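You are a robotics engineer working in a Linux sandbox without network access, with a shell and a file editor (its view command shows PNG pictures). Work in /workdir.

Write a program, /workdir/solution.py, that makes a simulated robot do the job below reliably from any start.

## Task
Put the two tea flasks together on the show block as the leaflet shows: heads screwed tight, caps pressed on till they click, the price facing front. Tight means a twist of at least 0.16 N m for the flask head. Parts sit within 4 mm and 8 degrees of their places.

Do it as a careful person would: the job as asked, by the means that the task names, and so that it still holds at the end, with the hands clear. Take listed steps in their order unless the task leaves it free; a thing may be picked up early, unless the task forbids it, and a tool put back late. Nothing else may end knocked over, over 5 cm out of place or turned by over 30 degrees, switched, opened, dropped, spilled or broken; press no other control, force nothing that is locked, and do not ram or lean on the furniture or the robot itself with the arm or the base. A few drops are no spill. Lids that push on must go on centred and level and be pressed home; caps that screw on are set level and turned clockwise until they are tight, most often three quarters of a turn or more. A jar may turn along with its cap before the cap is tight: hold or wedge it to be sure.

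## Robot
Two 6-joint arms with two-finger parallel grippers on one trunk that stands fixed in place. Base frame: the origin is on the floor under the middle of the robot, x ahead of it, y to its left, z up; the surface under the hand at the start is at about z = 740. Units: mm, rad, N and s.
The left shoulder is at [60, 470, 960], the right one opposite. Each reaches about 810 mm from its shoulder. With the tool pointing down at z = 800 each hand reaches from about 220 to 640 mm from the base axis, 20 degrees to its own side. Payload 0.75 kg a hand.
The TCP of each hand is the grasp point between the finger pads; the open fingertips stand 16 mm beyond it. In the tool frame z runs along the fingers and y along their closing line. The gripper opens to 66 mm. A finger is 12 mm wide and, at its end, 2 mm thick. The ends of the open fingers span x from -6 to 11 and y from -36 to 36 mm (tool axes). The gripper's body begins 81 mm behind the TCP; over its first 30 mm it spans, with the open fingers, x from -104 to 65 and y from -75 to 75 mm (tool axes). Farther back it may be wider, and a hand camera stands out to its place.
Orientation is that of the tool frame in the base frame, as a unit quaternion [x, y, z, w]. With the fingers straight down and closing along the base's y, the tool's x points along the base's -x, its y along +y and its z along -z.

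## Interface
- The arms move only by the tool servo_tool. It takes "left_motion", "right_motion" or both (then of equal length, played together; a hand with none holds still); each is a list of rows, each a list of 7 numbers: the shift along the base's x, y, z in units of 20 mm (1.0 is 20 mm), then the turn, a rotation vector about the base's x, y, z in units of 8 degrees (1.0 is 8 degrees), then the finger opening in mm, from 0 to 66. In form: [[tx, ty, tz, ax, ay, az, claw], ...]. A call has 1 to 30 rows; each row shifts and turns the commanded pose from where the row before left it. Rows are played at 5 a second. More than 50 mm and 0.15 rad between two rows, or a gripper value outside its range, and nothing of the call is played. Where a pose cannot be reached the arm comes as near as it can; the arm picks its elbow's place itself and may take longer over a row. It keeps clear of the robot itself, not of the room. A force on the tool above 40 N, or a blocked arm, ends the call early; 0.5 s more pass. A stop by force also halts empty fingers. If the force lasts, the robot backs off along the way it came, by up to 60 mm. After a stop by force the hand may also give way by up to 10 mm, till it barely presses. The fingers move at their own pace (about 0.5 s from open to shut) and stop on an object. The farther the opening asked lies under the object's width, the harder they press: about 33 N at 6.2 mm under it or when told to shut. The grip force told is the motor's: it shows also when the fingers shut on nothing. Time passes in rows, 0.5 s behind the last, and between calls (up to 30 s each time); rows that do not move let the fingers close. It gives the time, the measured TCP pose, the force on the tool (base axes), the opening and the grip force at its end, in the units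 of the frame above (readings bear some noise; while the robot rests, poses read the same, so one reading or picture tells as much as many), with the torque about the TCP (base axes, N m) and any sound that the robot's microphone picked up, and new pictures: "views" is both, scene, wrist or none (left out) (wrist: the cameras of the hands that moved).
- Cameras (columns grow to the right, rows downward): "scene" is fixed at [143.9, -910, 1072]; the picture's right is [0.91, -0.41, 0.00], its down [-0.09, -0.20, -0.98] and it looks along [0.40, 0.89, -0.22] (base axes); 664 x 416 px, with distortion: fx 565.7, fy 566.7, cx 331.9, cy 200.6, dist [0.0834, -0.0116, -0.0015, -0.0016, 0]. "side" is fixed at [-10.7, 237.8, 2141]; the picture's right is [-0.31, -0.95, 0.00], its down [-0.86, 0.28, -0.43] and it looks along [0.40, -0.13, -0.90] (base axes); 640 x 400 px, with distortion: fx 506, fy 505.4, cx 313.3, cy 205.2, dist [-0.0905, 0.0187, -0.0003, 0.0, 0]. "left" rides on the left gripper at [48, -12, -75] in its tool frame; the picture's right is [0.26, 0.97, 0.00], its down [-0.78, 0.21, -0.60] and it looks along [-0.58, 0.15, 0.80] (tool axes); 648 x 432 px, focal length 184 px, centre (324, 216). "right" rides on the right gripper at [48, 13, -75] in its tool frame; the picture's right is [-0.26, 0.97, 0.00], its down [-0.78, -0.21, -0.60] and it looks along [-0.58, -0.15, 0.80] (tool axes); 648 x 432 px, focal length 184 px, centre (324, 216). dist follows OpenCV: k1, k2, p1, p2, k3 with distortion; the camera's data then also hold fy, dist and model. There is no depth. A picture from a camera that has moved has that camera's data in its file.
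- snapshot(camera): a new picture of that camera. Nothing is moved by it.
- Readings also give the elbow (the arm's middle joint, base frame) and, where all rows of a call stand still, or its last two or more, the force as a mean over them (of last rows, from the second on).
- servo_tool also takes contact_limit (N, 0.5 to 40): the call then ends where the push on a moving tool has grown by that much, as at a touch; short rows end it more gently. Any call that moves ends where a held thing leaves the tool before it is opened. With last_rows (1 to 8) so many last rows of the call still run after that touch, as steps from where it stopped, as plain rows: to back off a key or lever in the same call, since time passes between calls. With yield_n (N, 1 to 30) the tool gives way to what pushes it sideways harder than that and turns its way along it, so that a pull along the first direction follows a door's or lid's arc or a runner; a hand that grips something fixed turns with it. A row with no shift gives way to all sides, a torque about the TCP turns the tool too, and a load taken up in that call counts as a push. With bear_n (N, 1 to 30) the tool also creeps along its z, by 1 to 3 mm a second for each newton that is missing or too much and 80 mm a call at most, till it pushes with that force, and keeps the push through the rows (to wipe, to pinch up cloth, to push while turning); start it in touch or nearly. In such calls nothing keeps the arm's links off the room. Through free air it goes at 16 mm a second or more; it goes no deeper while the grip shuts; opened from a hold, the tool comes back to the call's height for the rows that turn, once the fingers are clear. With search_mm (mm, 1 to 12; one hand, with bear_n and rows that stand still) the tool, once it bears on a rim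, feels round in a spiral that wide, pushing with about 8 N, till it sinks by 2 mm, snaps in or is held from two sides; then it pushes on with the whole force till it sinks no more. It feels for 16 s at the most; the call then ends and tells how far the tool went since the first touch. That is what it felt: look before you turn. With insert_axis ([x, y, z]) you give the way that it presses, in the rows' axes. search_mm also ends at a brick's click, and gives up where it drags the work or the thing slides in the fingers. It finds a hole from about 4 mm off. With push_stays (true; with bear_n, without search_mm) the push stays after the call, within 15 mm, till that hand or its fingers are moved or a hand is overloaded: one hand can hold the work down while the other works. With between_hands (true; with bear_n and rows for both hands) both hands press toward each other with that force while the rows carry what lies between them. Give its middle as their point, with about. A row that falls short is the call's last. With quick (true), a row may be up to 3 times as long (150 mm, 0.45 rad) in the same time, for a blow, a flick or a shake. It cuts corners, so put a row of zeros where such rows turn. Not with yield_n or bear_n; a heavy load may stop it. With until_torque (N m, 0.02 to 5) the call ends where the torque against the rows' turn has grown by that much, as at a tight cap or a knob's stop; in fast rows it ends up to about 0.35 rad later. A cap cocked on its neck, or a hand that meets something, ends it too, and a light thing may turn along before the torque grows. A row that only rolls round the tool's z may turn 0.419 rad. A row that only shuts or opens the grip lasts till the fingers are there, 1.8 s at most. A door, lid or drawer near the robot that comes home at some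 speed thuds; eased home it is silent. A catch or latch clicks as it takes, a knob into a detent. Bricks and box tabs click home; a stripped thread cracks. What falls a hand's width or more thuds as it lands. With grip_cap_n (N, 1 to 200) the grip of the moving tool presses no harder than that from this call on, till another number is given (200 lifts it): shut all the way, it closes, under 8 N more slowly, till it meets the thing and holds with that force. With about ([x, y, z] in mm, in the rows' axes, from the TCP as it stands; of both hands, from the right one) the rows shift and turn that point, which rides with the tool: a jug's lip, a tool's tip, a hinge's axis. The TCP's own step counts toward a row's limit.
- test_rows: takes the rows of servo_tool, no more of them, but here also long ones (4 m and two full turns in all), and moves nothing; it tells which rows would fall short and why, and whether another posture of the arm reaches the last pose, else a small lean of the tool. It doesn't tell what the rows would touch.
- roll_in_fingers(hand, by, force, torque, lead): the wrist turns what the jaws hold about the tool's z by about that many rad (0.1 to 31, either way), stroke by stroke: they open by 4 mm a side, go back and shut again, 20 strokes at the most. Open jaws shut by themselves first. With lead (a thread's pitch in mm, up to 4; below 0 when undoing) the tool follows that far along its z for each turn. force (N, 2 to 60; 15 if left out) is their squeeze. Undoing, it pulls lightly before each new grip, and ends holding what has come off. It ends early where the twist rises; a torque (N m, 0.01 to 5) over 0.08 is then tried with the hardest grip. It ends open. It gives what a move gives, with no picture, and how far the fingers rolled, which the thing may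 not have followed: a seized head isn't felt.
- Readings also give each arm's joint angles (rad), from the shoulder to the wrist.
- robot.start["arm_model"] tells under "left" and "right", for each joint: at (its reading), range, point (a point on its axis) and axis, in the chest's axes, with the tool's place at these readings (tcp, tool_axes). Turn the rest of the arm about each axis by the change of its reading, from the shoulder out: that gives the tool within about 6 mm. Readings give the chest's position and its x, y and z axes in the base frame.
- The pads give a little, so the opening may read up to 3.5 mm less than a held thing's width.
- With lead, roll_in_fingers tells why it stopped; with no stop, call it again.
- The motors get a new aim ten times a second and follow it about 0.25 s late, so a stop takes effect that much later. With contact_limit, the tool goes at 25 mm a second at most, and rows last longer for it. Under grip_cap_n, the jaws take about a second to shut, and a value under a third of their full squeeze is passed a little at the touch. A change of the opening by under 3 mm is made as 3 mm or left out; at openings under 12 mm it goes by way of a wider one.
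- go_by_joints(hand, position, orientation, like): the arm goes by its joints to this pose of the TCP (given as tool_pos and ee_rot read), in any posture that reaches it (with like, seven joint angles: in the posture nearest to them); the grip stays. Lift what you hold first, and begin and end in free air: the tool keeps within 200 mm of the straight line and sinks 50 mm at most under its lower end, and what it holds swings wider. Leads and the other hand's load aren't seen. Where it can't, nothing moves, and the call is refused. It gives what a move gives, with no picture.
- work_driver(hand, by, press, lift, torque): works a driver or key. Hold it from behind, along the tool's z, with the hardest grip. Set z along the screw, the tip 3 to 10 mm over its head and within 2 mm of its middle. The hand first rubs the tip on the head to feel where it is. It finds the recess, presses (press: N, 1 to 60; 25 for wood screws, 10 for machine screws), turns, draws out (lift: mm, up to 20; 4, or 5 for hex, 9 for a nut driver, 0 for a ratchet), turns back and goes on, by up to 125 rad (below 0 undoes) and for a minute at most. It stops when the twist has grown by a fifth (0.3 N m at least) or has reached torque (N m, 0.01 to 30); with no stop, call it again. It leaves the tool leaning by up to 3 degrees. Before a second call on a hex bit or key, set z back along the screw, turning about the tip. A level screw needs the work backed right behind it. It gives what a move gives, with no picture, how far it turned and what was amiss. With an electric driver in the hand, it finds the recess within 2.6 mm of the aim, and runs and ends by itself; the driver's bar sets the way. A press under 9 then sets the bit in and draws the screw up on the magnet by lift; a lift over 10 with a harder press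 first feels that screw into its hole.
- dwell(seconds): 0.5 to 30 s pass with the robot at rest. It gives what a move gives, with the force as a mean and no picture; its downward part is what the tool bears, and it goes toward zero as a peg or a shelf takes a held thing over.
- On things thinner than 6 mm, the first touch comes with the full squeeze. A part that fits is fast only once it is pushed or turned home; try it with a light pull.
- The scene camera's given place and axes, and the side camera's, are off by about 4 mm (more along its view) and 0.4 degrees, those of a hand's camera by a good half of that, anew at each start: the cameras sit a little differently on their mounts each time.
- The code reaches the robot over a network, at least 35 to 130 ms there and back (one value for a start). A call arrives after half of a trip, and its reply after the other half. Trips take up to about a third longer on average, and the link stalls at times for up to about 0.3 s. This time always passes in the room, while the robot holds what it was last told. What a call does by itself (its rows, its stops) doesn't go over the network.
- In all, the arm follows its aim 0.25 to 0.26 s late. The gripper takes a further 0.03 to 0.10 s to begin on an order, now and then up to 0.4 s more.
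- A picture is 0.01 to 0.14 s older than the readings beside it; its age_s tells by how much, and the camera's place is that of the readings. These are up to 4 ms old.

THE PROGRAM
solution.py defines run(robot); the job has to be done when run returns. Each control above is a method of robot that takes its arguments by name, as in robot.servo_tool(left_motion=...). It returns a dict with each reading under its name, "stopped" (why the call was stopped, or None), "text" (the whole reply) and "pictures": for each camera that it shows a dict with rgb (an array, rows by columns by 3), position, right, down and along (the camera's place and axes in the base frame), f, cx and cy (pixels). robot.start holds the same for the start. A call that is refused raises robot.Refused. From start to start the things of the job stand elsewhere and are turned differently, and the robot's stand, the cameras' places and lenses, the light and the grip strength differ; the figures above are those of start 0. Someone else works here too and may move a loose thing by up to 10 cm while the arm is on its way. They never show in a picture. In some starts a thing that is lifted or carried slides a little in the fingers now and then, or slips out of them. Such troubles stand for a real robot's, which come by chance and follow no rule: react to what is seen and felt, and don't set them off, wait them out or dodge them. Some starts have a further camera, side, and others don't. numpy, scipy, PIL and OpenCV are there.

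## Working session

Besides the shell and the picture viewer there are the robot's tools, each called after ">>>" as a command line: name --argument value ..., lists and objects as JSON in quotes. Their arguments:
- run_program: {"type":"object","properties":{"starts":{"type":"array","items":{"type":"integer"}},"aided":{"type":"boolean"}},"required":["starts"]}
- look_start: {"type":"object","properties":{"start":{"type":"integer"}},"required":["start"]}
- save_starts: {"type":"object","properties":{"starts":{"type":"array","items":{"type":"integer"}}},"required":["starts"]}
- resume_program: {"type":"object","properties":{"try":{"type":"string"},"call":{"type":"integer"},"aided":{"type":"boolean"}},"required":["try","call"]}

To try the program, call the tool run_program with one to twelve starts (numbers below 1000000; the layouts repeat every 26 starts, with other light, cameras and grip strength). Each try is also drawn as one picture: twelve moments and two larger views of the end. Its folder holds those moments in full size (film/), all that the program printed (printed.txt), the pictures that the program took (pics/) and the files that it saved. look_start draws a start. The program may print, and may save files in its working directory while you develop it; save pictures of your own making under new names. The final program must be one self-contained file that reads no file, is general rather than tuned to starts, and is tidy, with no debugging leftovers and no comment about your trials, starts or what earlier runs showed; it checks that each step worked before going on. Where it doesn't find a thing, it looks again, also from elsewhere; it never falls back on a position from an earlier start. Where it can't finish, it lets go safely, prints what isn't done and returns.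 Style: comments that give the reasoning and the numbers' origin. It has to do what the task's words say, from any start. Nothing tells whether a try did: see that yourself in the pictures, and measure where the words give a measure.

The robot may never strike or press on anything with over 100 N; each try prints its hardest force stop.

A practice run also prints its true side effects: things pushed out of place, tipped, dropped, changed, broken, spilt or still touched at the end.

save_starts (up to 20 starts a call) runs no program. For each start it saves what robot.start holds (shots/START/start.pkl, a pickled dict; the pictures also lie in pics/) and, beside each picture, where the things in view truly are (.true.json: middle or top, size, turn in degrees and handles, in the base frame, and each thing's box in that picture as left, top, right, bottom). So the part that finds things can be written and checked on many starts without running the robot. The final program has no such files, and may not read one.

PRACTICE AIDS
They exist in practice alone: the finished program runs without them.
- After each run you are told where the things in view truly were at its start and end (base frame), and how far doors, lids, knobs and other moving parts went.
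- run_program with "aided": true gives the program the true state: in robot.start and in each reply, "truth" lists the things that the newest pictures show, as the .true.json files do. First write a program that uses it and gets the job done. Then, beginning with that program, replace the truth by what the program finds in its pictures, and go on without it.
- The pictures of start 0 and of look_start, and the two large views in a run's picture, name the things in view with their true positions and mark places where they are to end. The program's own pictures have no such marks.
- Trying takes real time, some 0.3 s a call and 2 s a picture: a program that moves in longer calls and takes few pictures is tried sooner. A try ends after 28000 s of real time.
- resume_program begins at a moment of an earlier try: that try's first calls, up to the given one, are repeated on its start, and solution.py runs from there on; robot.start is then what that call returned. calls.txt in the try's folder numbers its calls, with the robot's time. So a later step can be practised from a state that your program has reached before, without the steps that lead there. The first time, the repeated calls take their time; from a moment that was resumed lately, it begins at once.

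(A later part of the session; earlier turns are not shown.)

```bash
cd /workdir; sed -n 520,1080p solution.py
```

```text
        step = np.eye(3)
        step[i, i] = step[j, j] = np.cos(angle)
        step[j, i], step[i, j] = np.sin(angle), -np.sin(angle)
        axes.append(R[:, k])
        R = R @ step
        frames.append(R)
    elbow = frames[1] @ UPPER_ARM
    wrist = elbow + FOREARM * frames[2][:, 2]
    return pose(wrist + HAND * R[:, 2], R), np.array(axes), np.array([0 * elbow, 0 * elbow, elbow] + [wrist] * 3)


def jacobian(q, point=(0, 0, 0)):
    T, axes, origins = chain(q)
    return np.vstack([np.cross(axes, apply(T, point) - origins).T, axes.T])


def postures(T):
    """The two elbow-up postures that give this tool pose; none where it is too far or too near."""
    wrist, upper = T[:3, 3] - HAND * T[:3, 2], np.linalg.norm(UPPER_ARM)
    reach, crank = np.linalg.norm(wrist), np.arctan2(UPPER_ARM[0], UPPER_ARM[2])
    if not 150 < reach < WRIST_REACH:
        return []
    bend = np.arccos((reach ** 2 - upper ** 2 - FOREARM ** 2) / (2 * upper * FOREARM))
    lean = (np.arctan2(np.hypot(*wrist[:2]), wrist[2])
            - np.arctan2(FOREARM * np.sin(bend), upper + FOREARM * np.cos(bend)))
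    first = [heading(wrist), lean - crank, bend + crank]
    M = chain(first + [0, 0, 0])[0][:3, :3].T @ T[:3, :3]
    roll, pitch, spin = heading(M[:, 2]), np.arccos(M[2, 2].clip(-1, 1)), np.arctan2(M[2, 1], -M[2, 0])
    return [np.r_[first, roll, pitch, spin], np.r_[first, wrap(roll + np.pi), -pitch, wrap(spin + np.pi)]]


def usual_lag(q, way):
    """How far each joint's command leads it (rad) while it moves the given way: friction and sag, as measured."""
    T, axes, _ = chain(q)
    lever, hanging = np.sin(q[1] + 0.2), axes @ np.cross(T[:3, 2], -EZ)
    lag = way * np.array([2.4, 0, 7.5, 1.7, 4.4, 2.0]) - np.array([0, 0, 4, 17 * hanging[3], 11 * hanging[4], 0])
    lag[1] = 3 - 13.5 * lever if way[1] > 0 else -30 - 29 * lever
    return lag / 1000


def finger(gap, side, corners):
    return (np.array(corners, float) + [0, (gap - OPEN) / 2, 0]) * [1, side, 1]


def gripper(gap):
    """The gripper as an obstacle. Sizes are the robot's data sheet's, shared out as the pictures show."""
    blade = [(x, y, z) for xs, ys, z in (((0, 10), (33, 36), 16), ((-27, 32), (39, 55), -50),
                                         ((-22, 26), (39, 75), -81)) for x in xs for y in ys]
    return Shape(solids=[finger(gap, 1, blade), finger(gap, -1, blade)])


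PALM = Shape(solids=[box((-32, 32), (-75, 75), (-111, -81)), box((-104, -25), (-26, 26), (-140, -81)),
                     box((30, 66), (-28, 28), (-105, -75)), box((-38, 38), (-42, 42), (-225, -111))])
PALM_SKIN = PALM.skin(20)
LINK = Shape(tubes=[(0, 42, 0, 300)])


def finger_screen(gap):
    """What the fingers hide from their own camera."""
    blade = [(9.6, 33, 17), (0.5, 33, 17), (-25, 39.5, -48), (-17, 40, -85), (24, 41, -85), (30, 41, -50),
             (20, 39, -36), (9.6, 36, 17), (0.5, 36, 17), (-17, 62, -85), (24, 62, -85), (30, 62, -50),
             (20, 56, -30), (-19, 62, -55)]
    return Shape(solids=[finger(gap, 1, blade), finger(gap, -1, blade), box((-30, 22), (-75, 75), (-110, -74))])


def finger_edges(gap):
    """The dark fingers' outlines in the tool frame, which tell how the camera sits on the hand."""
    lines = [((-0.2, 33.0, 15.1), (-22.9, 39.3, -46.5)), ((8.6, 33.1, 16), (1.2, 33.1, 16)),
             ((18.2, 55.5, -29.5), (9.3, 34.9, 16.1)), ((-17.3, 40.5, -58), (-17.5, 40.6, -66))]
    shape = Shape(lines=[finger(gap, 1, line) for line in lines], step=(1, 1, 1))
    return [Body(shape, np.diag([1.0, side, 1, 1])) for side in (1, -1)]


class Trouble(Exception):
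    """A step went otherwise than planned; the job looks again and decides anew."""


class Stopped(Trouble):
    """A move was cut short."""


class Arm:
    """One arm, seen in the kit's frame.

    The readings are degrees off the truth, but a few constants explain that to half a millimetre:
    the joints' zeros, the shoulder's place and the camera's seat. A Kalman filter learns them from
    every picture that shows the board or the block.
    """

    # One sigma (rad, mm) of: six joint zeros; shift and turn of the shoulder and of the camera's seat;
    # and the shift and turn of the tool that all this leaves unexplained at any one place.
    DOUBT = np.r_[np.array([1.5, 1, 1, 4.5, 1, 2.5]) * DEG, 10, 10, 4, np.array([0.5, 0.5, 1]) * DEG,
                  1.6, 1.6, 3, np.full(3, 0.3 * DEG), np.full(3, 0.5), np.full(3, 0.15 * DEG)]

    def __init__(self, robot, side, kit):
        self.robot, self.side, self.name = robot, side, 'left' if side > 0 else 'right'
        self.shoulder = SHOULDER * [1, side, 1]
        self.stand = inv(kit) @ pose(self.shoulder)
        self.seat = pose((47.7, -12.7 * side, -75.45),
                         Rotation.from_euler('ZYX', [90 - 14.85 * side, 0, -36.65], degrees=True).as_matrix())
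        self.x, self.P = np.zeros(24), np.diag(self.DOUBT ** 2)
        self.way, self.extra_lag = np.ones(6), {1: np.zeros(6), -1: np.zeros(6)}
        self.opening, self.heard = OPEN, ''
        self.held = self.in_hand = self.board = None
        self.shunned = []                       # postures in which the present part gave trouble
        self.read(robot.start)
        self.commanded(self.q)

    # -- where things are ------------------------------------------------------

    def read(self, reply):
        self.reply, self.gap = reply, reply[self.name + '_finger_gap']
        self.heard += reply.get('heard', '')
        q = np.array(reply[self.name + '_joint angles'])[JOINTS] * JOINT_SIGNS[self.side]
        # Angles are told to 1 mrad only, the tool's place to 0.1 mm: let that sharpen them.
        J, miss = jacobian(q)[:3], reply[self.name + '_tool_pos'] - self.shoulder - chain(q)[0][:3, 3]
        self.q = q + J.T @ np.linalg.solve(J @ J.T + 300 ** 2 * np.eye(3), miss)

    def base(self, x=None):
        return moved(self.stand, (self.x if x is None else x)[6:12])

    def tool(self, q=None, x=None):
        x = self.x if x is None else x
        return moved(self.base(x) @ chain((self.q if q is None else q) + x[:6])[0], x[18:])

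    def mount(self, x=None):
        return self.seat @ moved(np.eye(4), (self.x if x is None else x)[12:18])

    def solve(self, T, near=None):
        """The readings at which the tool truly has the pose T: all of them, or the one nearest to a posture."""
        found = [q - self.x[:6] for q in postures(inv(self.base()) @ moved(T, -self.x[18:]))]
        found = [q for q in found if ((JOINT_RANGE[:, 0] < q) & (q < JOINT_RANGE[:, 1])).all()]
        return found if near is None else min(found, key=lambda q: np.abs(q - near).sum(), default=None)

    def dislike(self, q):
        """The cost of a posture for being like those that have just given trouble."""
        return 2 * sum(np.abs(q - other).max() < 0.2 for other in self.shunned)

    def bodies(self):
        """The arm as an obstacle to sight and to the other arm."""
        joints = apply(self.base(), chain(self.q + self.x[:6])[2][1:4])
        links = [Body(LINK, pose(a, Rotation.align_vectors([b - a], [EZ])[0].as_matrix()))
                 for a, b in zip(joints, joints[1:])]
        return links + [Body(PALM, self.tool()), Body(gripper(self.gap), self.tool())]

    # -- calibration -----------------------------------------------------------

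    def learn(self, picture, camera, bodies, others, tries):
        """Update the constants from a picture of known bodies; camera(x) is its pose as they predict it.

        tries are (stages, start in sigmas along the most doubtful way); the first good fit ends them.
        """
        picture.T = camera(self.x)
        H = np.stack([twist(camera(self.x + 1e-3 * d), picture.T) for d in np.diag(self.DOUBT)], 1) / (1e-3 * self.DOUBT)
        # Sorted so that the first freedom is the one that moves the picture most, a turn counting at 200 mm.
        scale = np.repeat([1.0, 200.0], 3)
        spread, axes = np.linalg.eigh(H @ self.P @ H.T * np.outer(scale, scale))
        free = (axes * np.sqrt(spread))[:, ::-1] / scale[:, None]
        # The bodies moving one way is the camera moving the other.
        fits = (Fit([picture], bodies, others, picture.eye, -free, stages, start * np.eye(6)[0]) for stages, start in tries)
        _, fit = best_of(((f.total - f.a @ f.a / 4) / (f.count + 10), f) for f in fits)
        if fit and fit.support > 0.42 and fit.a @ fit.a < 60:
            gain = self.P @ H.T @ np.linalg.inv(free).T
            step = gain @ fit.a
            self.x = self.x + step
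            self.P = self.P - gain @ (np.eye(6) - fit.doubt) @ gain.T
            # Some doubt returns: for the curvature over a long step, and so that the filter never goes deaf.
            self.P += np.diag((0.02 * self.DOUBT) ** 2 + (0.02 * self.DOUBT * np.abs(step / self.DOUBT).max()) ** 2)
            picture.T = camera(self.x)
        return fit.support if fit else 0

    def locate(self, picture, landmarks, others, rough=False):
        """Place a picture from the hand's camera in the kit's frame by the landmarks in it."""
        self.x[18:], self.P[18:], self.P[:, 18:] = 0, 0, 0
        self.P[18:, 18:] = np.diag(self.DOUBT[18:] ** 2)
        sight = (picture, lambda x: self.tool(picture.q, x) @ self.mount(x), landmarks, others)
        if rough:
            self.learn(*sight, [(((50, True), (25, True), (10, True)), start) for start in (0, -1, 1, -2, 2)])
        picture.support = self.learn(*sight, [(((6, True), (3, False)), 0), (((20, True), (8, True), (3, False)), 0)])

    def snapshot(self, rough=False):
        reply = self.call('snapshot', camera=self.name)
        picture = Picture(reply['pictures'][self.name])
        if rough:
            self.learn(picture, self.mount, finger_edges(self.gap), [],
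                       [(((16, True), (6, True), (3, True)), start) for start in (0, -1, 1)])
        picture.q, picture.screens = self.q, [Body(finger_screen(self.gap), inv(self.mount()))]
        return picture

    # -- motion ----------------------------------------------------------------

    def call(self, control, **arguments):
        try:
            reply = getattr(self.robot, control)(**arguments)
        except self.robot.Refused as refusal:
            raise Trouble(f'{control} was refused: {refusal}')
        if self.name + '_joint angles' in reply:
            self.read(reply)
        return reply

    def commanded(self, q):
        """Rows count from the commanded pose, which no reading tells, so it is kept track of.
        That drifts by some millimetres in a thousand rows, which is why the arm jumps now and then."""
        self.order, self.command, self.push = q, chain(q)[0], np.zeros(3)

    def jump(self, q):
        """Go by joints through free air; that sets the commanded pose exactly."""
        before, target, like = self.q, chain(q)[0], np.zeros(7)
        like[JOINTS] = q * JOINT_SIGNS[self.side]
        self.call('go_by_joints', hand=self.name, position=(target[:3, 3] + self.shoulder).tolist(),
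                  orientation=Rotation.from_matrix(target[:3, :3]).as_quat().tolist(), like=like.tolist())
        self.commanded(q)
        self.way = np.where(self.q >= before, 1.0, -1.0)

    def play(self, path, push=(0, 0, 0), free=True):
        """Lead the joints through the postures, a row each, while the pads come to push with the given force.

        The joints are springs with friction, so each is commanded ahead by its lag, and by the
        deflection that the push takes. In free air, what they still miss corrects the lags.
        """
        aim, moving, rows = self.q, np.zeros(6, bool), []
        pushes = np.linspace(self.push, push, len(path) + 1)[1:]
        waist = self.order[0] - aim[0]
        for k, (q, self.push) in enumerate(zip(path, pushes)):
            # A joint with next to nothing to do keeps its command, and so stays put in its friction.
            goes = (np.abs(q - aim) > 0.0005) | moving & ((q - aim) * self.way > 0)
            self.way, aim, moving = np.where(goes, np.sign(q - aim), self.way), np.where(goes, q, aim), moving | goes
            lag = usual_lag(aim, self.way) + np.where(self.way > 0, self.extra_lag[1], self.extra_lag[-1])
            if moving[0]:                       # the waist is hardly damped: a sudden lead would make it coast
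                lag[0] = waist = waist + (lag[0] - waist) / min(3, len(path) - k)
            self.order = np.where(moving, aim + lag, self.order)
            load = jacobian(aim + self.x[:6], PAD)[:3].T @ self.push / 1000
            target = chain(self.order + load / STIFFNESS)[0]
            step = twist(target, self.command)
            n = int(max(np.linalg.norm(step[:3]) / 48, np.linalg.norm(step[3:]) / 0.145)) + 1
            rows += [np.r_[step[:3] / 20 / n, step[3:] / (8 * DEG) / n, self.opening].tolist()] * n
            self.command = target
        for k in range(0, len(rows), 30):
            self.servo(rows[k:k + 30])
        if free:
            miss = np.where(moving, aim - self.q, 0).clip(-0.03, 0.03) * LAG_LEARNING
            for way, extra in self.extra_lag.items():
                extra[:] = (extra + miss * np.where(self.way == way, 1, 0.3)).clip(-0.07, 0.07)

    def servo(self, rows, **options):
        reply = self.call('servo_tool', **{self.name + '_motion': rows}, **options)
        cut_short = reply['stopped'] or next((key for key in reply if 'out of reach' in key), None)
        if cut_short:
            self.commanded(self.q)              # after a stop the command is the measured pose
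            raise Stopped(f'the {self.name} arm stopped: {cut_short}')

    def grip(self, opening, force=None):
        """Work the fingers while the arm's command stays as it is; a gentle grip takes a second to shut."""
        self.opening = float(np.clip(opening, 0, OPEN))
        row = [0] * 6 + [self.opening]
        self.servo([row]) if force is None else self.servo([row] * 3, grip_cap_n=force)

    def follow(self, poses, q=None):
        """Postures through the poses, going on from the posture q; None where the arm cannot follow."""
        q, path = self.q if q is None else q, []
        for T in poses:
            before, q = q, self.solve(T, q)
            if q is None or np.abs(q - before).max() > 0.5:
                return None
            path.append(q)
        return path

    def line(self, T, step=8.0, q=None):
        """Postures that lead the pads straight to where the pose T has them, slow at both ends."""
        origin = self.tool(q) @ pose(PAD)
        way = twist(T @ pose(PAD), origin)
        shares = eased(max(np.linalg.norm(way[:3]), 150 * np.linalg.norm(way[3:])) / step)
        return self.follow([moved(origin, share * way) @ pose(-PAD) for share in shares], q)

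    def glide(self, T, step=8.0, **options):
        self.play(self.sure(self.line(T, step)), **options)

    def sure(self, path):
        if path is None:
            raise Trouble(f'the {self.name} arm cannot go that way')
        return path
< truncated lines 282-292 >
...ool())[3:]]
        J = np.kron(np.eye(2), self.base()[:3, :3]) @ jacobian(self.q + self.x[:6], point)
        J = J * weights[:, None] * [0, shoulder, 0, 1, 1, 1]
        return np.linalg.solve(J.T @ J + 4 * np.eye(6), J.T @ (miss * weights))

    def dip(self, T):
        """Bring the pads a short way down without the waist and the elbow, whose stick and slip is worth 5 mm.
        Those two are commanded to the middle of their friction, where they stay put."""
        nudge = self.nudge(T, PAD, shoulder=1)
        slack = self.q + (usual_lag(self.q, np.ones(6)) + usual_lag(self.q, -np.ones(6))) / 2
        self.order = np.where([1, 0, 1, 0, 0, 0], slack, self.order)
        self.play([self.q + share * nudge for share in eased(5)])

    def settle(self, T, point=PAD, within=0.8):
        """Correct the pose. The wrist has little friction, so it takes up small misses alone; the
        big joints stop true only after a run-up, so for a larger miss the hand comes down anew.
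        The wrist follows its command to half a degree only, which is why this can take a few goes."""
        for _ in range(4):
            if self.near(T, point, within):
                return
            nudge = self.nudge(T, point)
            if self.near(T, point, 0.8 * within, self.q + nudge):
                self.play([self.q + share * nudge for share in (0.5, 0.9, 1)], free=False)
            else:
                rise = self.sure(self.line(shifted(T, 8 * EZ), 3))
                self.play(rise + self.sure(self.line(T, 3, rise[-1])))
        if not self.near(T, point, 4.5):
            raise Trouble(f'the {self.name} hand does not get to its place')


def eased(rows):
    """Shares of a way that takes this many rows at full speed; the slow end keeps the joints from coasting."""
    n = int(np.ceil(1.5 * rows)) + 1
    t = np.arange(1, n + 1) / n
    return t * t * (3 - 2 * t)


def swing(q0, q1, step=40.0):
    """Postures along the straight way in joint space."""
    longest = max(np.linalg.norm(jacobian(q) @ (q1 - q0) * np.repeat([1, 300], 3)) for q in (q0, (q0 + q1) / 2, q1))
    return [q0 + share * (q1 - q0) for share in eased(max(longest, 150 * np.abs(q1 - q0).max()) / step)]


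# ----------------------------------------------------------------------------
# Finding a part: its colour votes for places, and its edges decide.
# ----------------------------------------------------------------------------
CELL = 4.0
GRID = np.stack(np.meshgrid(np.arange(-380, 290, CELL), np.arange(-580, 581, CELL), indexing='ij'), -1)


def beyond(xy, x_range, y_range):
    """How far places lie outside a rectangle along x and along y; negative inside."""
    return np.abs(xy - [np.mean(x_range), np.mean(y_range)]) - [np.ptp(x_range) / 2, np.ptp(y_range) / 2]


def floor_under(xy):
    z = np.where(beyond(xy, BOARD_X, BOARD_Y).max(-1) < 0, BOARD_TOP, TABLE_TOP)
    for stand in STANDS.values():
        z = np.where(np.linalg.norm(xy - stand[:2], axis=-1) < 25, BOARD_TOP + 8, z)
    return np.where(beyond(xy, BLOCK_X, BLOCK_Y).max(-1) < 0, BLOCK_TOP, z)


def board_colour(picture, things):
    """The board's log-colour in this picture, which stands for light and camera; None if too little is seen."""
    points = np.array(list(itertools.product(np.linspace(*BOARD_X, 20)[1:-1], np.linspace(*BOARD_Y, 44)[1:-1],
                                             [BOARD_TOP + 0.1])))
    seen = points[picture.sees(points, things, -3)]
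    return np.median(picture.at(picture.log, picture.project(seen)), 0) if len(seen) > 40 else None


@functools.lru_cache(24)
def colour_votes(picture, colour):
    """A map of the picture: 1 on this colour, -1 on bare board or wood, 0 elsewhere."""
    r, g, b = np.moveaxis(picture.log - picture.board, 2, 0)
    light, warm, green = (r + g + b) / 3, r - b, g - (r + b) / 2
    # The limits lie midway between the colours' clusters, measured against the board under many lights.
    bare = ((light > -0.35) & (np.abs(warm) < 0.06) & (np.abs(green) < 0.04)
            | (light > -0.2) & (warm > 0.47) & (np.abs(green - 0.05) < 0.07))
    own = {'black': light < -0.65, 'green': (green > 0.15) & (warm < 0.52), 'yellow': (green > 0.16) & (warm > 0.6),
           'steel': (np.abs(green - 0.02) < 0.08) & (warm < 0.62),
           'red': (green < -0.08) | (light > -0.2) & (green < 0.02)}[colour]
    return np.where(bare, -1, own).astype(np.float32)


def covered(picture, things):
    """A map of the picture: where it shows the robot or one of these things."""
    pixels = np.stack(np.meshgrid(*(np.arange(1, n, 3) for n in picture.size)), -1)
    rays = np.c_[(pixels.reshape(-1, 2) - picture.centre) / picture.f, np.ones(pixels.size // 2)] @ picture.T[:3, :3].T
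    ends = picture.eye + rays * ((picture.eye[2] - TABLE_TOP) / np.maximum(-rays[:, 2:], 0.1))
    known = ~picture.sees(ends, things, -2.5)
    return cv2.resize(known.reshape(pixels.shape[:2]).astype(np.uint8), tuple(picture.size),
                      interpolation=cv2.INTER_NEAREST) > 0


def attitudes(kind):
    """The ways that a part can rest, as lists of poses over the point under its middle."""
    headings = [rot(a * DEG * EZ) for a in range(0, 360, 15)]
    if kind is SIGN:
        return [[pose(R=R) for R in headings if R[0, 0] > 0]]
    if kind is RING:
        return [[pose(R=R) for R in headings]]
    # On its side a part leans from its widest rim down to its foot.
    foot = kind.shape.tubes[0][1]
    over = rot((np.pi / 2 - np.arcsin((kind.width / 2 - foot) / kind.height)) * EY)
    return [[pose()], [pose(R=R) @ pose((-kind.height / 2, 0, foot), over) for R in headings]]


def restings(kind, xy, attitude):
    """The poses that the part may have at this place: near the board's edge a squat one may lean over it."""
    outside = beyond(xy, BOARD_X, BOARD_Y)
    out, radius = outside.max(), kind.shape.tubes[0][1] if kind.round else 0
    if not -6 < out < radius + 6 or attitude[2, 2] < 0.9:
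        return [pose(np.r_[xy, floor_under(xy)]) @ attitude]
    outward = np.eye(3)[outside.argmax()] * np.sign(xy[outside.argmax()])
    tilt = np.arcsin(min((BOARD_TOP - TABLE_TOP) / (radius + max(out, 0) + 1e-6), 1))
    leaning = pose(np.r_[xy, TABLE_TOP + radius * np.sin(tilt)] - outward * np.sin(tilt) * kind.height / 2,
                   rot(tilt * np.cross(EZ, outward)))
    options = ((pose(np.r_[xy, BOARD_TOP]), out < max(radius - 6, 8)), (leaning, kind.round and kind.height < kind.width),
               (pose(np.r_[xy, TABLE_TOP]), out > radius - 6))
    return [T @ attitude for T, possible in options if possible]


def rest_freedom(part, shift, turn):
    """How a part at rest may be off: one that stands on a level face can only slide and spin."""
    level = part.T[2, 2] > 0.999
    return freedom((shift, shift, 0.7 if level else 2),
                   (0.3 if level else 3,) * 2 + (0 if part.kind.round and level else turn,))


def judge(part, pictures, things, free, about=None, outlines_first=True):
    """Lay the part on the edges near its pose: (score, pose). The score is the share of its edges
    that are found, less where its colour is missing; true poses get about 0.7, others under 0.45."""
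    fit = Fit(pictures, [part], things, part.middle if about is None else about, free, ((8, outlines_first), (3, False)))
    T = spun_like(fit.move @ part.T, part.T) if part.kind.round else fit.move @ part.T
    points = apply(T, part.kind.inside)
    votes = np.concatenate([p.at(colour_votes(p, part.colour), p.project(points[p.sees(points, things)]))
                            for p in pictures])
    colour = votes.sum() / (np.abs(votes).sum() + 0.1 * len(votes) + 1)
    if part.offered and part.kind in (HEAD, CAP):
        colour = 2 * votes.sum() / (len(votes) + 1) - 0.7   # a bare neck has like edges, but a third of the colour
    elif part.offered and part.kind is STRAINER:
        colour = 1                                          # its rim mirrors whatever is round it
    elif part.placed and not (votes < 0).any():
        colour = max(colour, 0.5)                           # of a flask, often just the steel neck is in sight
    elif part.kind is STRAINER and (lean(T) < 45 * DEG or unit(part.middle - pictures[0].eye) @ T[:3, 2] > 0.6):
        colour = max(colour, 0.45)                          # its upright wall or its underside mirrors the ground
    return fit.total / (fit.count + 10) * min(colour + 0.3, 1), T


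def best_of(sightings, enough=0.62):
    """The best of some (score, pose), which are worked out only until one is good enough."""
    best = 0, None
    for sighting in sightings:
        best = max(best, sighting, key=lambda s: s[0])
        if best[0] > enough:
            break
    return best


def sightings_near(part, pictures, things, free, spread=6):
    """Fits from the part's pose and, as one may catch on a shadow, from some places round it."""
    for by in np.vstack([np.zeros(3), circle(spread, 0, 5)]):
        for outlines_first in (True, False):
            yield judge(part.at(shifted(part.T, by)), pictures, things, free, outlines_first=outlines_first)


def upright_at(part, places, picture, things):
    """The best (score, pose) for a round part standing near one of these places. From nearby a few
    millimetres are many pixels, so a first fit of its outline reaches far."""
    def sighting(guess):
        fit = Fit([picture], [guess], things, guess.middle, rest_freedom(guess, 6, 4), ((24, True),))
        return judge(guess.at(fit.move @ guess.T), [picture], things, rest_freedom(guess, 3, 4), outlines_first=False)

    return best_of(sighting(part.at(T)) for xy in places for T in restings(part.kind, xy, pose()))


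def by_loop(ring, pictures, things):
    """(score, pose) of a ring spun to where its loop is seen; its circles fit however it is spun."""
    poses = [ring.T @ spin(a * DEG) for a in range(0, 360, 4)]
    points, votes = np.vstack([apply(T, LOOP.inside[:40]) for T in poses]), 0
    for picture in pictures:
        yellow = picture.at(colour_votes(picture, 'yellow'), picture.project(points)) > 0.3
        votes += (np.where(yellow, 1, -0.5) * picture.sees(points, things)).reshape(len(poses), -1).sum(1)
    free, foot, band = freedom(0.7, (0, 0, 4), ring.T[:3, :3]), ring.T[:3, 3], Body(Shape(RING.shape.tubes), ring.T)
    score, T = best_of(judge(Part(LOOP, 0, 'yellow', poses[k]), pictures, things + [band], free, foot)
                       for k in np.argsort(-votes)[:4] if votes[k] > 8)
    if score <= 0.35:
        return score, ring.T
    # The whole ring then shows how much of the loop's offset is the ring's play.
    return score, Fit(pictures, [Body(YELLOW_RING, T)], things, foot, free, ((8, False), (3, False))).move @ T


def search(part, pictures, coloured, wooden, allowed):
    """The best (score, pose) for the part on the allowed cells; other coloured things get no votes."""
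    if not allowed.any():
        return 0, None
    kind, floor, things = part.kind, floor_under(GRID), coloured + wooden
    maps = [np.minimum(colour_votes(picture, part.colour), ~covered(picture, coloured)) for picture in pictures]

    @functools.lru_cache(None)
    def layer(level):
        points = np.dstack([GRID, floor + level * 2 * CELL + 3])
        uvs = [picture.project(points) for picture in pictures]
        votes = sum(p.at(m, uv) * p.shows(uv) for p, m, uv in zip(pictures, maps, uvs))
        return np.pad(votes, 25)

    def rough_sightings(poses):
        scores = np.zeros((len(poses), *floor.shape), np.float32)
        for score, attitude in zip(scores, poses):
            for i, j, level in np.round((apply(attitude, kind.inside) - 3 * EZ) / [CELL, CELL, 2 * CELL]).astype(int):
                score += layer(max(level, 0))[25 + i:, 25 + j:][:floor.shape[0], :floor.shape[1]] / len(kind.inside)
        best = scores.max(0) * allowed
        for _ in range(4):
            i, j = np.unravel_index(best.argmax(), best.shape)
            if best[i, j] < 0.3:
                return
            best[np.linalg.norm(GRID - GRID[i, j], axis=2) < 45] = 0
            k = scores[:, i, j].argmax()
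            # A colour blob hardly tells how a lying part is turned, nor its two ends apart.
            tries = poses[k % 2::2] if abs(poses[k][2, 2]) < 0.9 else [poses[k]]
            guesses = [part.at(T) for attitude in tries for T in restings(kind, GRID[i, j], attitude)]
            yield best_of((judge(guess, pictures, things, rest_freedom(guess, 5, 12)) for guess in guesses), 1)

    def sightings():
        for poses in attitudes(kind):
            for score, T in rough_sightings(poses):
                yield score, T
                if score > 0.15:
                    yield from sightings_near(part.at(T), pictures, things, rest_freedom(part.at(T), 5, 12), 8)

    def has_room(T):
        return T is not None and all((thing.distance(apply(T, kind.inside), 1) < -1).mean() < 0.15 for thing in coloured)

    score, T = best_of(sighting for sighting in sightings() if has_room(sighting[1]))
    return score, by_loop(part.at(T), pictures, things)[1] if kind is RING and score else T


# ----------------------------------------------------------------------------
# What stands where, and how a hand gets past it.
# ----------------------------------------------------------------------------
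# Viewpoints (place, azimuth, tilt) with y counted toward the arm's own side. The first is where a hand
# waits; the first four show that half of the table between them, the rest see behind the taller things.
VIEWS = [((-200, 340, 950), -15, 5), ((-40, 330, 960), 20, 20), ((-120, 150, 960), -60, 15), ((-230, 150, 930), 25, -5),
         ((0, 210, 950), -50, 35), ((-120, 430, 930), 50, 10), ((-240, 250, 900), -70, 0)]
# Scores at which a part is taken as found where a closer look once missed it, as borne out by a closer look,
# as found, and as worth a closer look.
SURE, GOOD, FOUND, LIKELY = 0.62, 0.55, 0.5, 0.3


def locate_kit(picture):
    """The kit's frame in the base frame, to a centimetre or two."""
    fits = []
    for x, y in itertools.product(range(425, 726, 75), range(-240, 241, 60)):
        guess = pose((x, y, 0))
        fit = Fit([picture], [Body(b.shape, guess @ b.T) for b in (BOARD, BLOCK)], [], np.array([x, y, BLOCK_TOP]),
                  freedom((60, 60, 8), (0.5, 0.5, 6)), ((40, True), (15, True), (5, True)))
        fits.append((fit.total, fit.support, fit.move @ guess))
    _, support, T = max(fits, key=lambda f: f[0])
    if support < 0.45:
        raise Trouble('the board with the show block is not made out')
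    return pose(np.r_[apply(T, (0, 0, BLOCK_TOP))[:2], 0], rot(heading(T[:3, 0]) * EZ))


def tool_axes(azimuth, tilt):
    """Fingers down, then leaning by tilt toward the azimuth; they close across that direction."""
    return rot(azimuth * EZ) @ rot(-tilt * EY) @ DOWN


def strain(q, easy_reach=570):
    """How awkward a posture is for fine work: near full stretch or a joint's stop, the wrist straight or wound up."""
```

```bash
cd /workdir; sed -n 1080,1600p solution.py
```

```text
    """How awkward a posture is for fine work: near full stretch or a joint's stop, the wrist straight or wound up."""
    reach, spare = np.linalg.norm(chain(q)[2][3]), np.minimum(q - JOINT_RANGE[:, 0], JOINT_RANGE[:, 1] - q)
    spare[1] *= 2                       # the shoulder moves the hand farthest, so it needs the least spare
    return ((max(reach - easy_reach, 0) / 8) ** 2 + (max(0.35 - abs(q[4]), 0) / 0.12) ** 2
            + (max(0.2 - spare.min(), 0) / 0.04) ** 2 + 0.3 * q[3] ** 2 + 0.1 * q[5] ** 2
            + 100 * (reach > WRIST_REACH - 4))


@functools.lru_cache(None)
def finger_skin(gap):
    return gripper(gap).skin(7)


class Room:
    def __init__(self, robot, kit):
        self.arms = {side: Arm(robot, side, kit) for side in (1, -1)}
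        colours = {RING: 'yellow', STRAINER: 'steel', CAP: 'yellow', SIGN: 'red'}
        self.parts = {(kind, side): Part(kind, side, colours.get(kind, 'black' if side > 0 else 'green'))
                      for kind in STACK for side in ((0,) if kind is SIGN else (1, -1))}
        self.block = pose()                     # how far the show block, which lies loose, has moved
        self.leaflet = Body(easel(25), pose())  # its place varies by that much, till it is measured
        # The robot's own platform reaches to x = 170 in the base frame.
        self.platform = Body(Shape(solids=[box((-200, 175), (-700, 700), (0, 880))]), inv(kit))

    # -- seeing ----------------------------------------------------------------

    def show_block(self):
        return [Body(body.shape, self.block @ body.T) for body in SHOW_BLOCK]

    def coloured(self, *but):
        for arm in self.arms.values():
            if arm.held:
                arm.held.T = arm.tool() @ arm.in_hand
        return [self.leaflet, self.platform] + [p for p in self.parts.values() if p.T is not None and p not in but]

    def things(self, *but):
        return self.coloured(*but) + FITTINGS + self.show_block()

    def seat(self, part):
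        return apply(self.block, SEATS.get(part.side, SLOT))

    def stack(self, side):
        return [part for part in self.parts.values() if part.placed and part.side == side]

    def look(self, arm, rough=False):
        picture = arm.snapshot(rough)
        picture.other_arm = self.arms[-arm.side].bodies()
        arm.locate(picture, [BOARD] + self.show_block(), self.coloured() + FITTINGS, rough)
        colour = board_colour(picture, self.things())
        picture.board = arm.board = arm.board if colour is None else colour
        return picture

    def survey(self):
        """Calibrate both arms on the board, and find the parts in the same pictures."""
        for arm in self.arms.values():
            arm.jump(self.viewpoint(arm, (-200, 340, 980), 0, 0))
        pictures = {}
        for side, arm in self.arms.items():
            pictures[side] = []
            for k, view in enumerate(VIEWS[:4]):
                self.travel(arm, self.viewpoint(arm, *view))
                pictures[side].append(self.look(arm, rough=k < 2))
            for picture in pictures[side]:      # the first ones were placed by an arm that knew less
                arm.locate(picture, [BOARD] + self.show_block(), self.coloured() + FITTINGS)
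            if np.median([picture.support for picture in pictures[side]]) < 0.45:
                raise Trouble(f'the {arm.name} camera does not make out the board')
            self.park(arm)
        pictures[0] = pictures[1] + pictures[-1]
        fit = max((Fit(pictures[0], [LEAFLET], [], LEAFLET.shape.bounds[0] * [1, 0, 1], freedom((6, 15, 0), (0, 0, 1)),
                       ((10, True), (4, True)), (0, start, 0)) for start in (0, -1.3, 1.3)), key=lambda f: f.support)
        if fit.support > 0.5:
            self.leaflet = Body(easel(3), fit.move)
        # Tall and plainly coloured parts first, so that they are not taken for the others.
        for kind in (FLASK, HEAD, BOOT, RING, CAP, SIGN, STRAINER):
            for part in (p for p in self.parts.values() if p.kind is kind):
                self.spot(part, pictures[part.side], FOUND, GRID[..., 1] * part.side > -30)

    def spot(self, part, pictures, needed, allowed=True):
        """Search the pictures for a part whose place is not known; True if it is found."""
        denied = np.zeros(GRID.shape[:2], bool)
        for place in part.not_at:
            denied |= np.linalg.norm(GRID - place, axis=2) < 50
        for cells, bar in ((allowed & denied, SURE), (allowed & ~denied, needed)):
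            score, T = search(part, pictures, self.coloured(part), FITTINGS + self.show_block(), cells)
            part.T = T if score > bar else None
            if part.T is not None:
                return True
        return False

    def tour(self, side):
        """Pictures from one viewpoint after another, beginning on that side."""
        for side in (side, -side):
            arm = self.use(side)
            for view in VIEWS:
                self.travel(arm, self.viewpoint(arm, *view))
                yield self.look(arm)

    def inspect(self, arm, point):
        """A picture of that point on the block, from as near and as steeply above as the arm manages with ease."""
        options, ahead = [], heading(point - arm.base()[:3, 3])
        for aside, rise, distance, tilt in itertools.product((0, -25, 25), (55, 45, 35), (190, 240, 300, 370), (15, 30)):
            R = tool_axes(ahead + aside * DEG, tilt * DEG)
            eye = point - distance * rot((ahead + aside * DEG) * EZ) @ rot(rise * DEG * EY) @ EX
            options += [(strain(q, 560) + distance / 50 - rise / 10 + abs(aside) / 25 - tilt / 30, q)
                        for q in arm.solve(pose(eye - R @ arm.seat[:3, 3], R))]
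        options.sort(key=lambda option: option[0])
        arm.opening = OPEN
        self.travel(arm, arm.sure(next((q for _, q in options if self.clearance(arm, [q], OPEN) > 16), None)))
        picture = self.look(arm)
        self.watch_block(arm, picture)
        return picture

    def confirm(self, part, picture, needed=0.35):
        """Sharpen the pose of a part at rest, and give its score; 0 if it is not where it was."""
        others, guesses = self.things(part), [part]
        if not part.placed and part.kind.round and lean(part.T) < 25 * DEG:
            guesses += [part.at(T) for T in restings(part.kind, part.middle[:2], pose()) if lean(T) + lean(part.T) > 0.1]
        if part.placed and len(Edges(picture, [part], others, 1).points) < 40:
            # So little of it is in sight that it cannot be doubted; what is stacked with it tells where it stands.
            stack = [other for other in self.stack(part.side) if other.kind.round] or [part]
            fit = Fit([picture], stack, self.things(*stack), part.middle, freedom((2, 2, 0.7)), ((8, True), (3, False)))
            score, T = 1, fit.move @ part.T
        else:                                   # a part in its place has little play: take the nearest fair fit
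            doubt, enough = (1.5, 0.5) if part.placed else (3, 0.62)
            score, T = best_of((best_of(sightings_near(guess, [picture], others, rest_freedom(guess, doubt, 4), 2 * doubt),
                                        enough) for guess in guesses), enough)
        if score <= needed or part.placed and np.hypot(*(T[:3, 3] - self.seat(part))[:2]) > 8:  # twice a stack's play
            return 0
        if part.placed:                         # what is stacked there stands on one axis, seen or not
            for other in self.stack(part.side):
                other.T = pose(np.r_[T[:2, 3], other.T[2, 3]], other.T[:3, :3])
        else:
            part.T = by_loop(part.at(T), [picture], others)[1] if part.kind is RING else T
        return score

    def recheck(self, part, picture, needed=0.35):
        """Look at a loose part from nearby. Where it does not fit well, it may have been moved a little way or
        rest otherwise than it seemed from afar, so the picture is searched for a better pose."""
        place, score = part.middle[:2], self.confirm(part, picture, needed)
        if score > GOOD:
            return
        seen, away = part.T if score else None, np.linalg.norm(GRID - place, axis=2)
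        if part.kind.round:                     # the hand's shadow misleads the colour votes, so edges come first
            upright, part.T = upright_at(part, GRID[::2, ::2][away[::2, ::2] < 55], picture, self.things(part))
            if upright > max(score + 0.05, GOOD):
                return
        if not self.spot(part, [picture], max(score + 0.08, FOUND), away < 130):
            part.T = seen
            part.not_at += [] if score else [place]

    def watch_block(self, arm, picture):
        """Measure the show block against the board, since it lies loose and can be shifted."""
        others = self.coloured() + FITTINGS

        def sighting(by, doubt, stages):
            bodies = [Body(body.shape, pose(by) @ body.T) for body in self.show_block()]
            fit = Fit([picture], bodies, others, apply(self.block, BLOCK_TOP * EZ) + by,
                      freedom((doubt, doubt, 0), (0, 0, doubt / 2)), stages)
            return fit.total / (fit.count + 10), fit.move @ pose(by)

        arm.locate(picture, [BOARD], self.things())
        score, move = sighting((0, 0, 0), 4, ((16, True), (6, True), (3, False)))
        if score > 0.5:
            self.block = move @ self.block
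        elif len(Edges(picture, self.show_block(), others, 1).points) > 80:
            shifts = sorted(itertools.product(range(-100, 101, 25), range(-100, 101, 25), [0]), key=np.linalg.norm)
            score, move = best_of(sighting(by, 15, ((30, True), (12, True), (5, True), (3, False))) for by in shifts)
            if score > 0.55:
                self.block = move @ self.block
                for part in self.stack(1) + self.stack(-1) + self.stack(0):
                    part.T = move @ part.T
                raise Trouble('the show block has moved')

    # -- getting about ---------------------------------------------------------

    def clearance(self, arm, path, gap, load=None, but=(), cap=20):
        """The least room (mm) that the hand, the forearm and a load (its points in the tool frame) keep."""
        fine = finger_skin(round(gap)) if load is None else np.vstack([finger_skin(round(gap)), load])
        points, spare = [], np.r_[np.zeros(len(fine)), np.full(len(PALM_SKIN), 3), np.full(6, 45)]
        for q in path:
            elbow, wrist = apply(arm.base(), chain(q + arm.x[:6])[2][2:4])
            points += [apply(arm.tool(q), np.vstack([fine, PALM_SKIN])), np.linspace(elbow, wrist, 6)]
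        points, spare = np.vstack(points), np.tile(spare, len(path))
        obstacles = [TABLE, BOARD] + self.things(arm.held, *but) + self.arms[-arm.side].bodies()
        return min((body.distance(points, cap + 45) - spare).min() for body in obstacles).clip(None, cap)

    @staticmethod
    def raised(arm, q, z):
        """A posture with the tool at the height z, drawn toward the shoulder if the reach asks for it."""
        T = arm.tool(q)
        back = unit((arm.base()[:3, 3] - T[:3, 3]) * [1, 1, 0])
        options = (arm.solve(shifted(T, (z - T[2, 3]) * EZ + pull * back), q) for pull in range(0, 160, 15))
        return q if z <= T[2, 3] else next((option for option in options if option is not None), None)

    def travel(self, arm, goal):
        """Take the hand to a posture: empty over the height of a flask, loaded no higher than needed."""
        load = apply(arm.in_hand, arm.held.kind.skin) if arm.held else None
        gap = arm.gap if arm.held else arm.opening
        # The hand trails its command by some millimetres; at either end it may be nearer than that to things.
        needed = min(14, self.clearance(arm, [arm.q, goal], gap, load) - 1.5)
        start, end = arm.tool()[:3, 3], arm.tool(goal)[:3, 3]
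        lowest = min(start[2], end[2])
        if np.linalg.norm(end - start) > 60 and not arm.held:
            lowest = 925
        elif np.linalg.norm(end - start) > 60 and arm.held.kind is FLASK:
            lowest = max(start[2], end[2]) + 30     # it can slide that far in the fingers on the way
        for z in [lowest] + list(np.arange(max(start[2], end[2], lowest), 1130, 25)):
            stops = [arm.q, self.raised(arm, arm.q, z), self.raised(arm, goal, z), goal]
            if any(stop is None for stop in stops):
                continue
            legs = [(a, b) for a, b in zip(stops, stops[1:]) if a is not b]
            if all(self.clearance(arm, swing(a, b, 18), gap, load) >= needed for a, b in legs):
                return arm.play([q for a, b in legs for q in swing(a, b, 30 if arm.held else 40)])
        raise Trouble(f'no free way for the {arm.name} hand')

    @staticmethod
    def viewpoint(arm, place, azimuth, tilt):
        T = pose(np.multiply(place, [1, arm.side, 1]), tool_axes(azimuth * arm.side * DEG, tilt * DEG))
        return arm.sure(min(arm.solve(T), key=strain, default=None))

    def parked(self, arm):
        return np.abs(self.viewpoint(arm, *VIEWS[0]) - arm.q).max() < 0.1

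    def park(self, arm):
        if not self.parked(arm):
            self.travel(arm, self.viewpoint(arm, *VIEWS[0]))
            arm.jump(arm.order)

    def use(self, side):
        """The arm of that side, once the other is out of its way."""
        self.park(self.arms[-side])
        return self.arms[side]


# ----------------------------------------------------------------------------
# Taking a part and setting it down.
# ----------------------------------------------------------------------------
ALL_ROUND = np.arange(-180, 180, 10) * DEG


def grasp(height, azimuth, tilt, point=PAD):
    """The tool's pose in a part's frame, with the pads on either side of its axis."""
    R = tool_axes(azimuth, tilt)
    return pose(height * EZ - R @ point, R)


def grasps(part):
    """The ways to hold a part. A round one is spun to suit instead; the fingers must miss a ring's loop."""
    azimuths = {RING: [a for a in ALL_ROUND if abs(np.sin(a)) < 0.8], SIGN: [0, np.pi]}.get(part.kind, [0])
    holds, tilts = [(part.kind.grip_height, PAD)], range(0, 76, 5)
    if part.kind is RING and part.T[2, 3] < BOARD_TOP + 4:
        holds = [(2.5, PAD + (4, 0, 8))]    # off its stand it is too low for all but the fingertips
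    elif lean(part.T) > 45 * DEG:
        tilts = range(0, 176, 3)
        if part.kind is STRAINER:       # its rim may lie out of reach, and its foot just within that of the pads' ends
            holds += [(15, PAD), (9, PAD + (1.5, 0, 4))]
    return [grasp(height, azimuth, tilt * DEG, point) for height, point in holds for azimuth in azimuths for tilt in tilts]


def opening_for(part, tool):
    """The opening that leaves 9 mm on either side of the part where the pads are."""
    height = apply(inv(part.T) @ tool, PAD)[2]
    widths = [2 * outer for _, outer, low, high in part.shape.tubes if low - 12 < height < high + 12]
    return min(OPEN, max(widths, default=part.kind.width) + 18)


def backed(tool, by):
    """The tool drawn up by that much, and back, which spares reach."""
    way = EZ - tool[:3, 2]
    return shifted(tool, by * way / way[2])


def clear_of(part, tool, over=26):
    """The tool backed off till its pads are that high over the part; the fingertips hang 9 mm lower."""
    return backed(tool, max(apply(part.T, part.kind.skin)[:, 2].max() - apply(tool, PAD)[2], 4) + over)


class Hands(Room):
    # -- planning --------------------------------------------------------------

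    @staticmethod
    def stances(arm, part, T, G, setting):
        """(cost, the part's pose, posture) for the grasp G on the part at T, cheapest first."""
        found = []
        for angle in ALL_ROUND if part.kind.round or setting and part.kind is RING else [0]:
            spun = T @ spin(angle)
            _, slope, upward = (spun @ G)[2, :3]
            if abs(slope) < 0.3 and upward < -0.2:              # the fingers close level, and come from above
                # A ring that arrives turned wrongly can be put right, but that takes more work.
                cost = 30 * slope ** 2 + (3 + abs(angle) if part.kind is RING and abs(angle) > DEG else 0)
                cost += 3.5 * max(upward + np.cos(40 * DEG), 0)     # a flat hand's camera sees little of the board
                found += [(cost + strain(q) + arm.dislike(q), spun, q) for q in arm.solve(spun @ G)]
        return sorted(found, key=lambda stance: stance[0])

    def crowding(self, arm, part, T, q):
        """The cost of what stands round the open hand at this posture and on its ways in; None if it hits."""
        there, tool = part.at(T), arm.tool(q)
        opening = opening_for(there, tool)
        ways = [arm.line(end, 25, q) for end in (clear_of(there, tool), shifted(tool, (STACK[part.kind][2] + 25) * EZ))]
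        if any(way is None for way in ways):
            return None
        room = self.clearance(arm, [q] + ways[0] + ways[1], opening, but=[part], cap=10)
        hand = apply(tool, np.vstack([finger_skin(round(opening)), PALM_SKIN]))
        fits = arm.held or there.distance(hand, 5).min() > 1
        return (1 - room / 10) ** 2 * 3 if room > 1 and fits else None

    def best_stance(self, arm, part, stances):
        best = None
        for cost, T, q in stances:          # a part that lies may have rolled to the very end of the reach
            if best and cost >= best[0] or cost > (14 if lean(T) < 45 * DEG else 35):
                break
            crowding = self.crowding(arm, part, T, q)
            if crowding is not None and (best is None or cost + crowding < best[0]):
                best = cost + crowding, T, q
        return best

    def plan(self, arm, part, goal):
        """(cost, grasp, the part's pose, posture) to take the part so that it can be set at goal, or None."""
        options = []
        for G in grasps(part):
            taking = self.stances(arm, part, part.T, G, False)
            setting = taking and self.stances(arm, part, goal, G, True)
            if setting:
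                options.append((taking[0][0] + setting[0][0], G, taking, setting))
        best = None
        for least, G, taking, setting in sorted(options, key=lambda option: option[0]):
            if best and least >= best[0]:
                break
            taking = self.best_stance(arm, part, taking)
            setting = taking and self.best_stance(arm, part, setting)
            if setting and (best is None or taking[0] + setting[0] < best[0]):
                best = taking[0] + setting[0], G, *taking[1:]
        return best

    def free_places(self, part, arms):
        """A few roomy, level places within easy reach of these arms."""
        xy = GRID[::5, ::5].reshape(-1, 2)
        xy = xy[(np.abs(beyond(xy, BOARD_X, BOARD_Y).max(1)) > 40) & (beyond(xy, BLOCK_X, BLOCK_Y).max(1) > 45)
                & (np.abs(xy[:, 1]) < BOARD_Y[1])]
        points = np.c_[xy, floor_under(xy) + 5]
        room = np.min([body.distance(points, 100) for body in self.things(part)], 0)
        cost = (100 - room) / 15 + np.max([np.abs(np.linalg.norm(xy - a.base()[:2, 3], axis=1) - 460) for a in arms], 0) / 30
        cost += np.maximum(beyond(xy, BOARD_X, BOARD_Y).max(1), 0) / 50
        for _ in range(3):
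            place = xy[cost.argmin()]
            cost[np.linalg.norm(xy - place, axis=1) < 70] = np.inf
            yield place

    def rests(self, part, arms):
        """Poses in which a part can be put aside: standing if that can be done, else lying."""
        if part.kind is RING:                   # on its stand, the fingers can take it at a slant
            yield from (pose(np.add(STANDS[part.side], 8 * EZ)) @ spin(a * DEG) for a in (0, 45, -45))
        places = list(self.free_places(part, arms))
        for poses, xy in itertools.product(attitudes(part.kind), places):
            for attitude in poses[::2]:
                yield pose(np.r_[xy, floor_under(xy)]) @ attitude

    # -- the part in the fingers -----------------------------------------------

    def check_held(self, arm, picture):
        """Measure how the part sits in the fingers: it can slide and swivel between the pads."""
        part, tool = arm.held, arm.tool()
        if not self.holds(arm):
            raise Trouble(f'the {part.name} is not in the fingers')
        others, pad = self.things(part), apply(tool, PAD)
        free, forward = freedom((2, 0.6, 2), (1, 3, 1), tool[:3, :3]), np.cross(tool[:3, 1], EZ)
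        centred = shifted(part.T, (pad - part.middle) @ tool[:3, 1] * tool[:3, 1])
        downs = (0, -5, 5, -10, -16) + ((-22, -28, -35) if part.kind is FLASK else ())
        slides = sorted(itertools.product(downs, (0, -5, 5), (0, -8, 8, -18, 18)),
                        key=lambda s: np.linalg.norm(np.multiply(s, (0.5, 1.2, 0.5))))
        guesses = (shifted(turned(centred, swivel * DEG * tool[:3, 1], pad), down * EZ + ahead * forward)
                   for down, ahead, swivel in slides)
        sightings = (judge(part.at(T), [picture], others, free, pad, outlines_first)
                     for T in guesses for outlines_first in (False, True))

        def worth(score, T):
            """Threads and holes offer false edges, so a slide has to earn its place, and end between the pads."""
            x, y, z = apply(inv(T), pad)
            gripped = np.hypot(x, y) < 12 and -7 < z < part.kind.height + 9
            return gripped * score - 0.008 * min(np.linalg.norm((T - centred)[:3, 3]), 10), T

        sightings = itertools.starmap(worth, sightings)
        score, T = best_of(itertools.islice(sightings, 10), 0.66)
        if score < 0.55:
            score, T = best_of(itertools.chain([(score, T)], sightings), 0.55)
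        if score < 0.42:
            raise Trouble(f'the {part.name} sits oddly in the fingers')
        arm.in_hand = inv(tool) @ T

    @staticmethod
    def holds(arm):
        """Fingers that are told to shut stay apart only on a thing."""
        return arm.opening == 0 and arm.gap > 0.6 * arm.held.kind.width

    # -- taking and setting ----------------------------------------------------

    def pick(self, arm, part, plan):
        """Take the part, looking thrice on the way in; False if it has moved, and must be planned for anew."""
        _, G, part.T, q = plan

        def stays():
            planned = part.T
            self.recheck(part, self.look(arm))
            if part.T is not None and np.linalg.norm(twist(part.T, planned) * np.repeat([1, 80], 3)) < 12:
                return True
            self.withdraw(arm, part.at(planned))
            return False

        arm.opening = opening_for(part, part.T @ G)
        self.travel(arm, arm.sure(arm.solve(clear_of(part, part.T @ G), q)))
        if not stays():
            return False
        arm.glide(clear_of(part, part.T @ G, 15), step=4)
        if not stays():
            return False
        arm.settle(clear_of(part, part.T @ G, 15), within=1.2)
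        if part.kind is SIGN:                   # the open fingers clear its edges by 4 mm only
            arm.dip(backed(part.T @ G, 4))
        else:
            arm.glide(backed(part.T @ G, 4), step=6)
        if not stays():
            return False
        arm.glide(part.T @ G, step=3)
        arm.settle(part.T @ G, within=1.3)
        arm.grip(0, part.kind.grip_force)
        arm.held, arm.in_hand, part.not_at = part, inv(arm.tool()) @ part.T, []
        if not self.holds(arm):
            raise Trouble(f'the fingers shut without the {part.name}')
        part.unplace()
        # A part that lies is drawn toward the robot as it rises, or a slip could let it roll out of reach.
        rise = max(25, STACK[part.kind][2] + 12)
        self.lift(arm, backed(arm.tool(), rise) if lean(part.T) > 45 * DEG else shifted(arm.tool(), rise * EZ))
        self.check_held(arm, self.look(arm))
        return True

    def release(self, arm):
        part, arm.held = arm.held, None
        part.T = arm.tool() @ arm.in_hand
        arm.grip(opening_for(part, arm.tool()))
        self.withdraw(arm, part)

    def withdraw(self, arm, part):
        if self.clearance(arm, [arm.q], arm.opening) < 20 or part.distance(apply(arm.tool(), [PAD]), 60)[0] < 25:
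            self.lift(arm, clear_of(part, arm.tool()))

    @staticmethod
    def lift(arm, T):
        """Go up to the pose T; where the reach runs out, swing up about the shoulder instead."""
        angle = (T[2, 3] - arm.tool()[2, 3]) / np.linalg.norm((T - arm.base())[:2, 3])
        arm.play(arm.line(T) or swing(arm.q, arm.q - angle * np.eye(6)[1], 8))

    def hover(self, arm, goal, height):
        """Bring the held part to that height over goal; gives how it is to be spun there, None if it cannot be."""
        stance = self.best_stance(arm, arm.held, self.stances(arm, arm.held, goal, inv(arm.in_hand), True))
        if stance is None:
            return None
        _, T, q = stance
        self.travel(arm, arm.sure(arm.solve(shifted(T, height * EZ) @ inv(arm.in_hand), q)))
        return inv(goal) @ T

    def set_down(self, arm, rest):
        """Put the held part on a free place; False if the way it is held does not allow that pose."""
        for fall in (0, 4, 9):                  # fingers that reach lower than the part have to let it fall a little
            spun = self.hover(arm, shifted(rest, fall * EZ), 25)
            if spun is not None:
                break
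        else:
            return False
        try:
            self.check_held(arm, self.look(arm))
        except Trouble:
            if not self.holds(arm):
                raise
        arm.glide(shifted(rest @ spun, (fall - 1.5) * EZ) @ inv(arm.in_hand), step=4, free=False)
        part = arm.held
        self.release(arm)
        part.T = rest @ spun
        part.unplace()
        return True

    def put_aside(self, arm):
        if not any(self.set_down(arm, rest) for rest in self.rests(arm.held, [arm])):
            raise Trouble(f'there is no place for the {arm.held.name}')


# ----------------------------------------------------------------------------
# The job.
# ----------------------------------------------------------------------------
FINGERTIPS = np.array([9.0, 0.0, 16.0])     # the corner of the shut fingers that touches first when they lean
TURNING_HEIGHT = {FLASK: 130.5, HEAD: 14.0}     # of the pads; on a flask they take the neck, above the ring
TURNING_WIDTH = {FLASK: 39.0, HEAD: HEAD.width}
HIDDEN = 55 * DEG                           # a loop this near to pointing away from the camera is behind its flask


class Job(Hands):
    def mate(self, part):
        return self.parts.get((STACK[part.kind][0], part.side))

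    def goal(self, part):
        """Where the part belongs, by where its mate stands now. Loops point straight outward."""
        mate, height = self.mate(part), STACK[part.kind][1] - part.sunk
        foot = mate.T[:3, 3] if mate else self.seat(part)
        return pose(foot + height * EZ, self.block[:3, :3]) @ spin(part.side * np.pi / 2)

    # -- putting a part in its place -------------------------------------------

    def find(self, part):
        """Look for a part whose whereabouts are not known; one that was offered up may be in its place."""
        pictures = []
        for picture in self.tour(part.side or 1):
            pictures.append(picture)
            if part.offered:
                part.T = self.goal(part)
                self.seated(part, picture)
            if part.T is not None or self.spot(part, pictures[-4:], FOUND):
                return
        if not self.spot(part, pictures, LIKELY):
            part.not_at = []
            raise Trouble(f'the {part.name} is nowhere to be seen')

    def check_placed(self, arm, part, picture=None):
```

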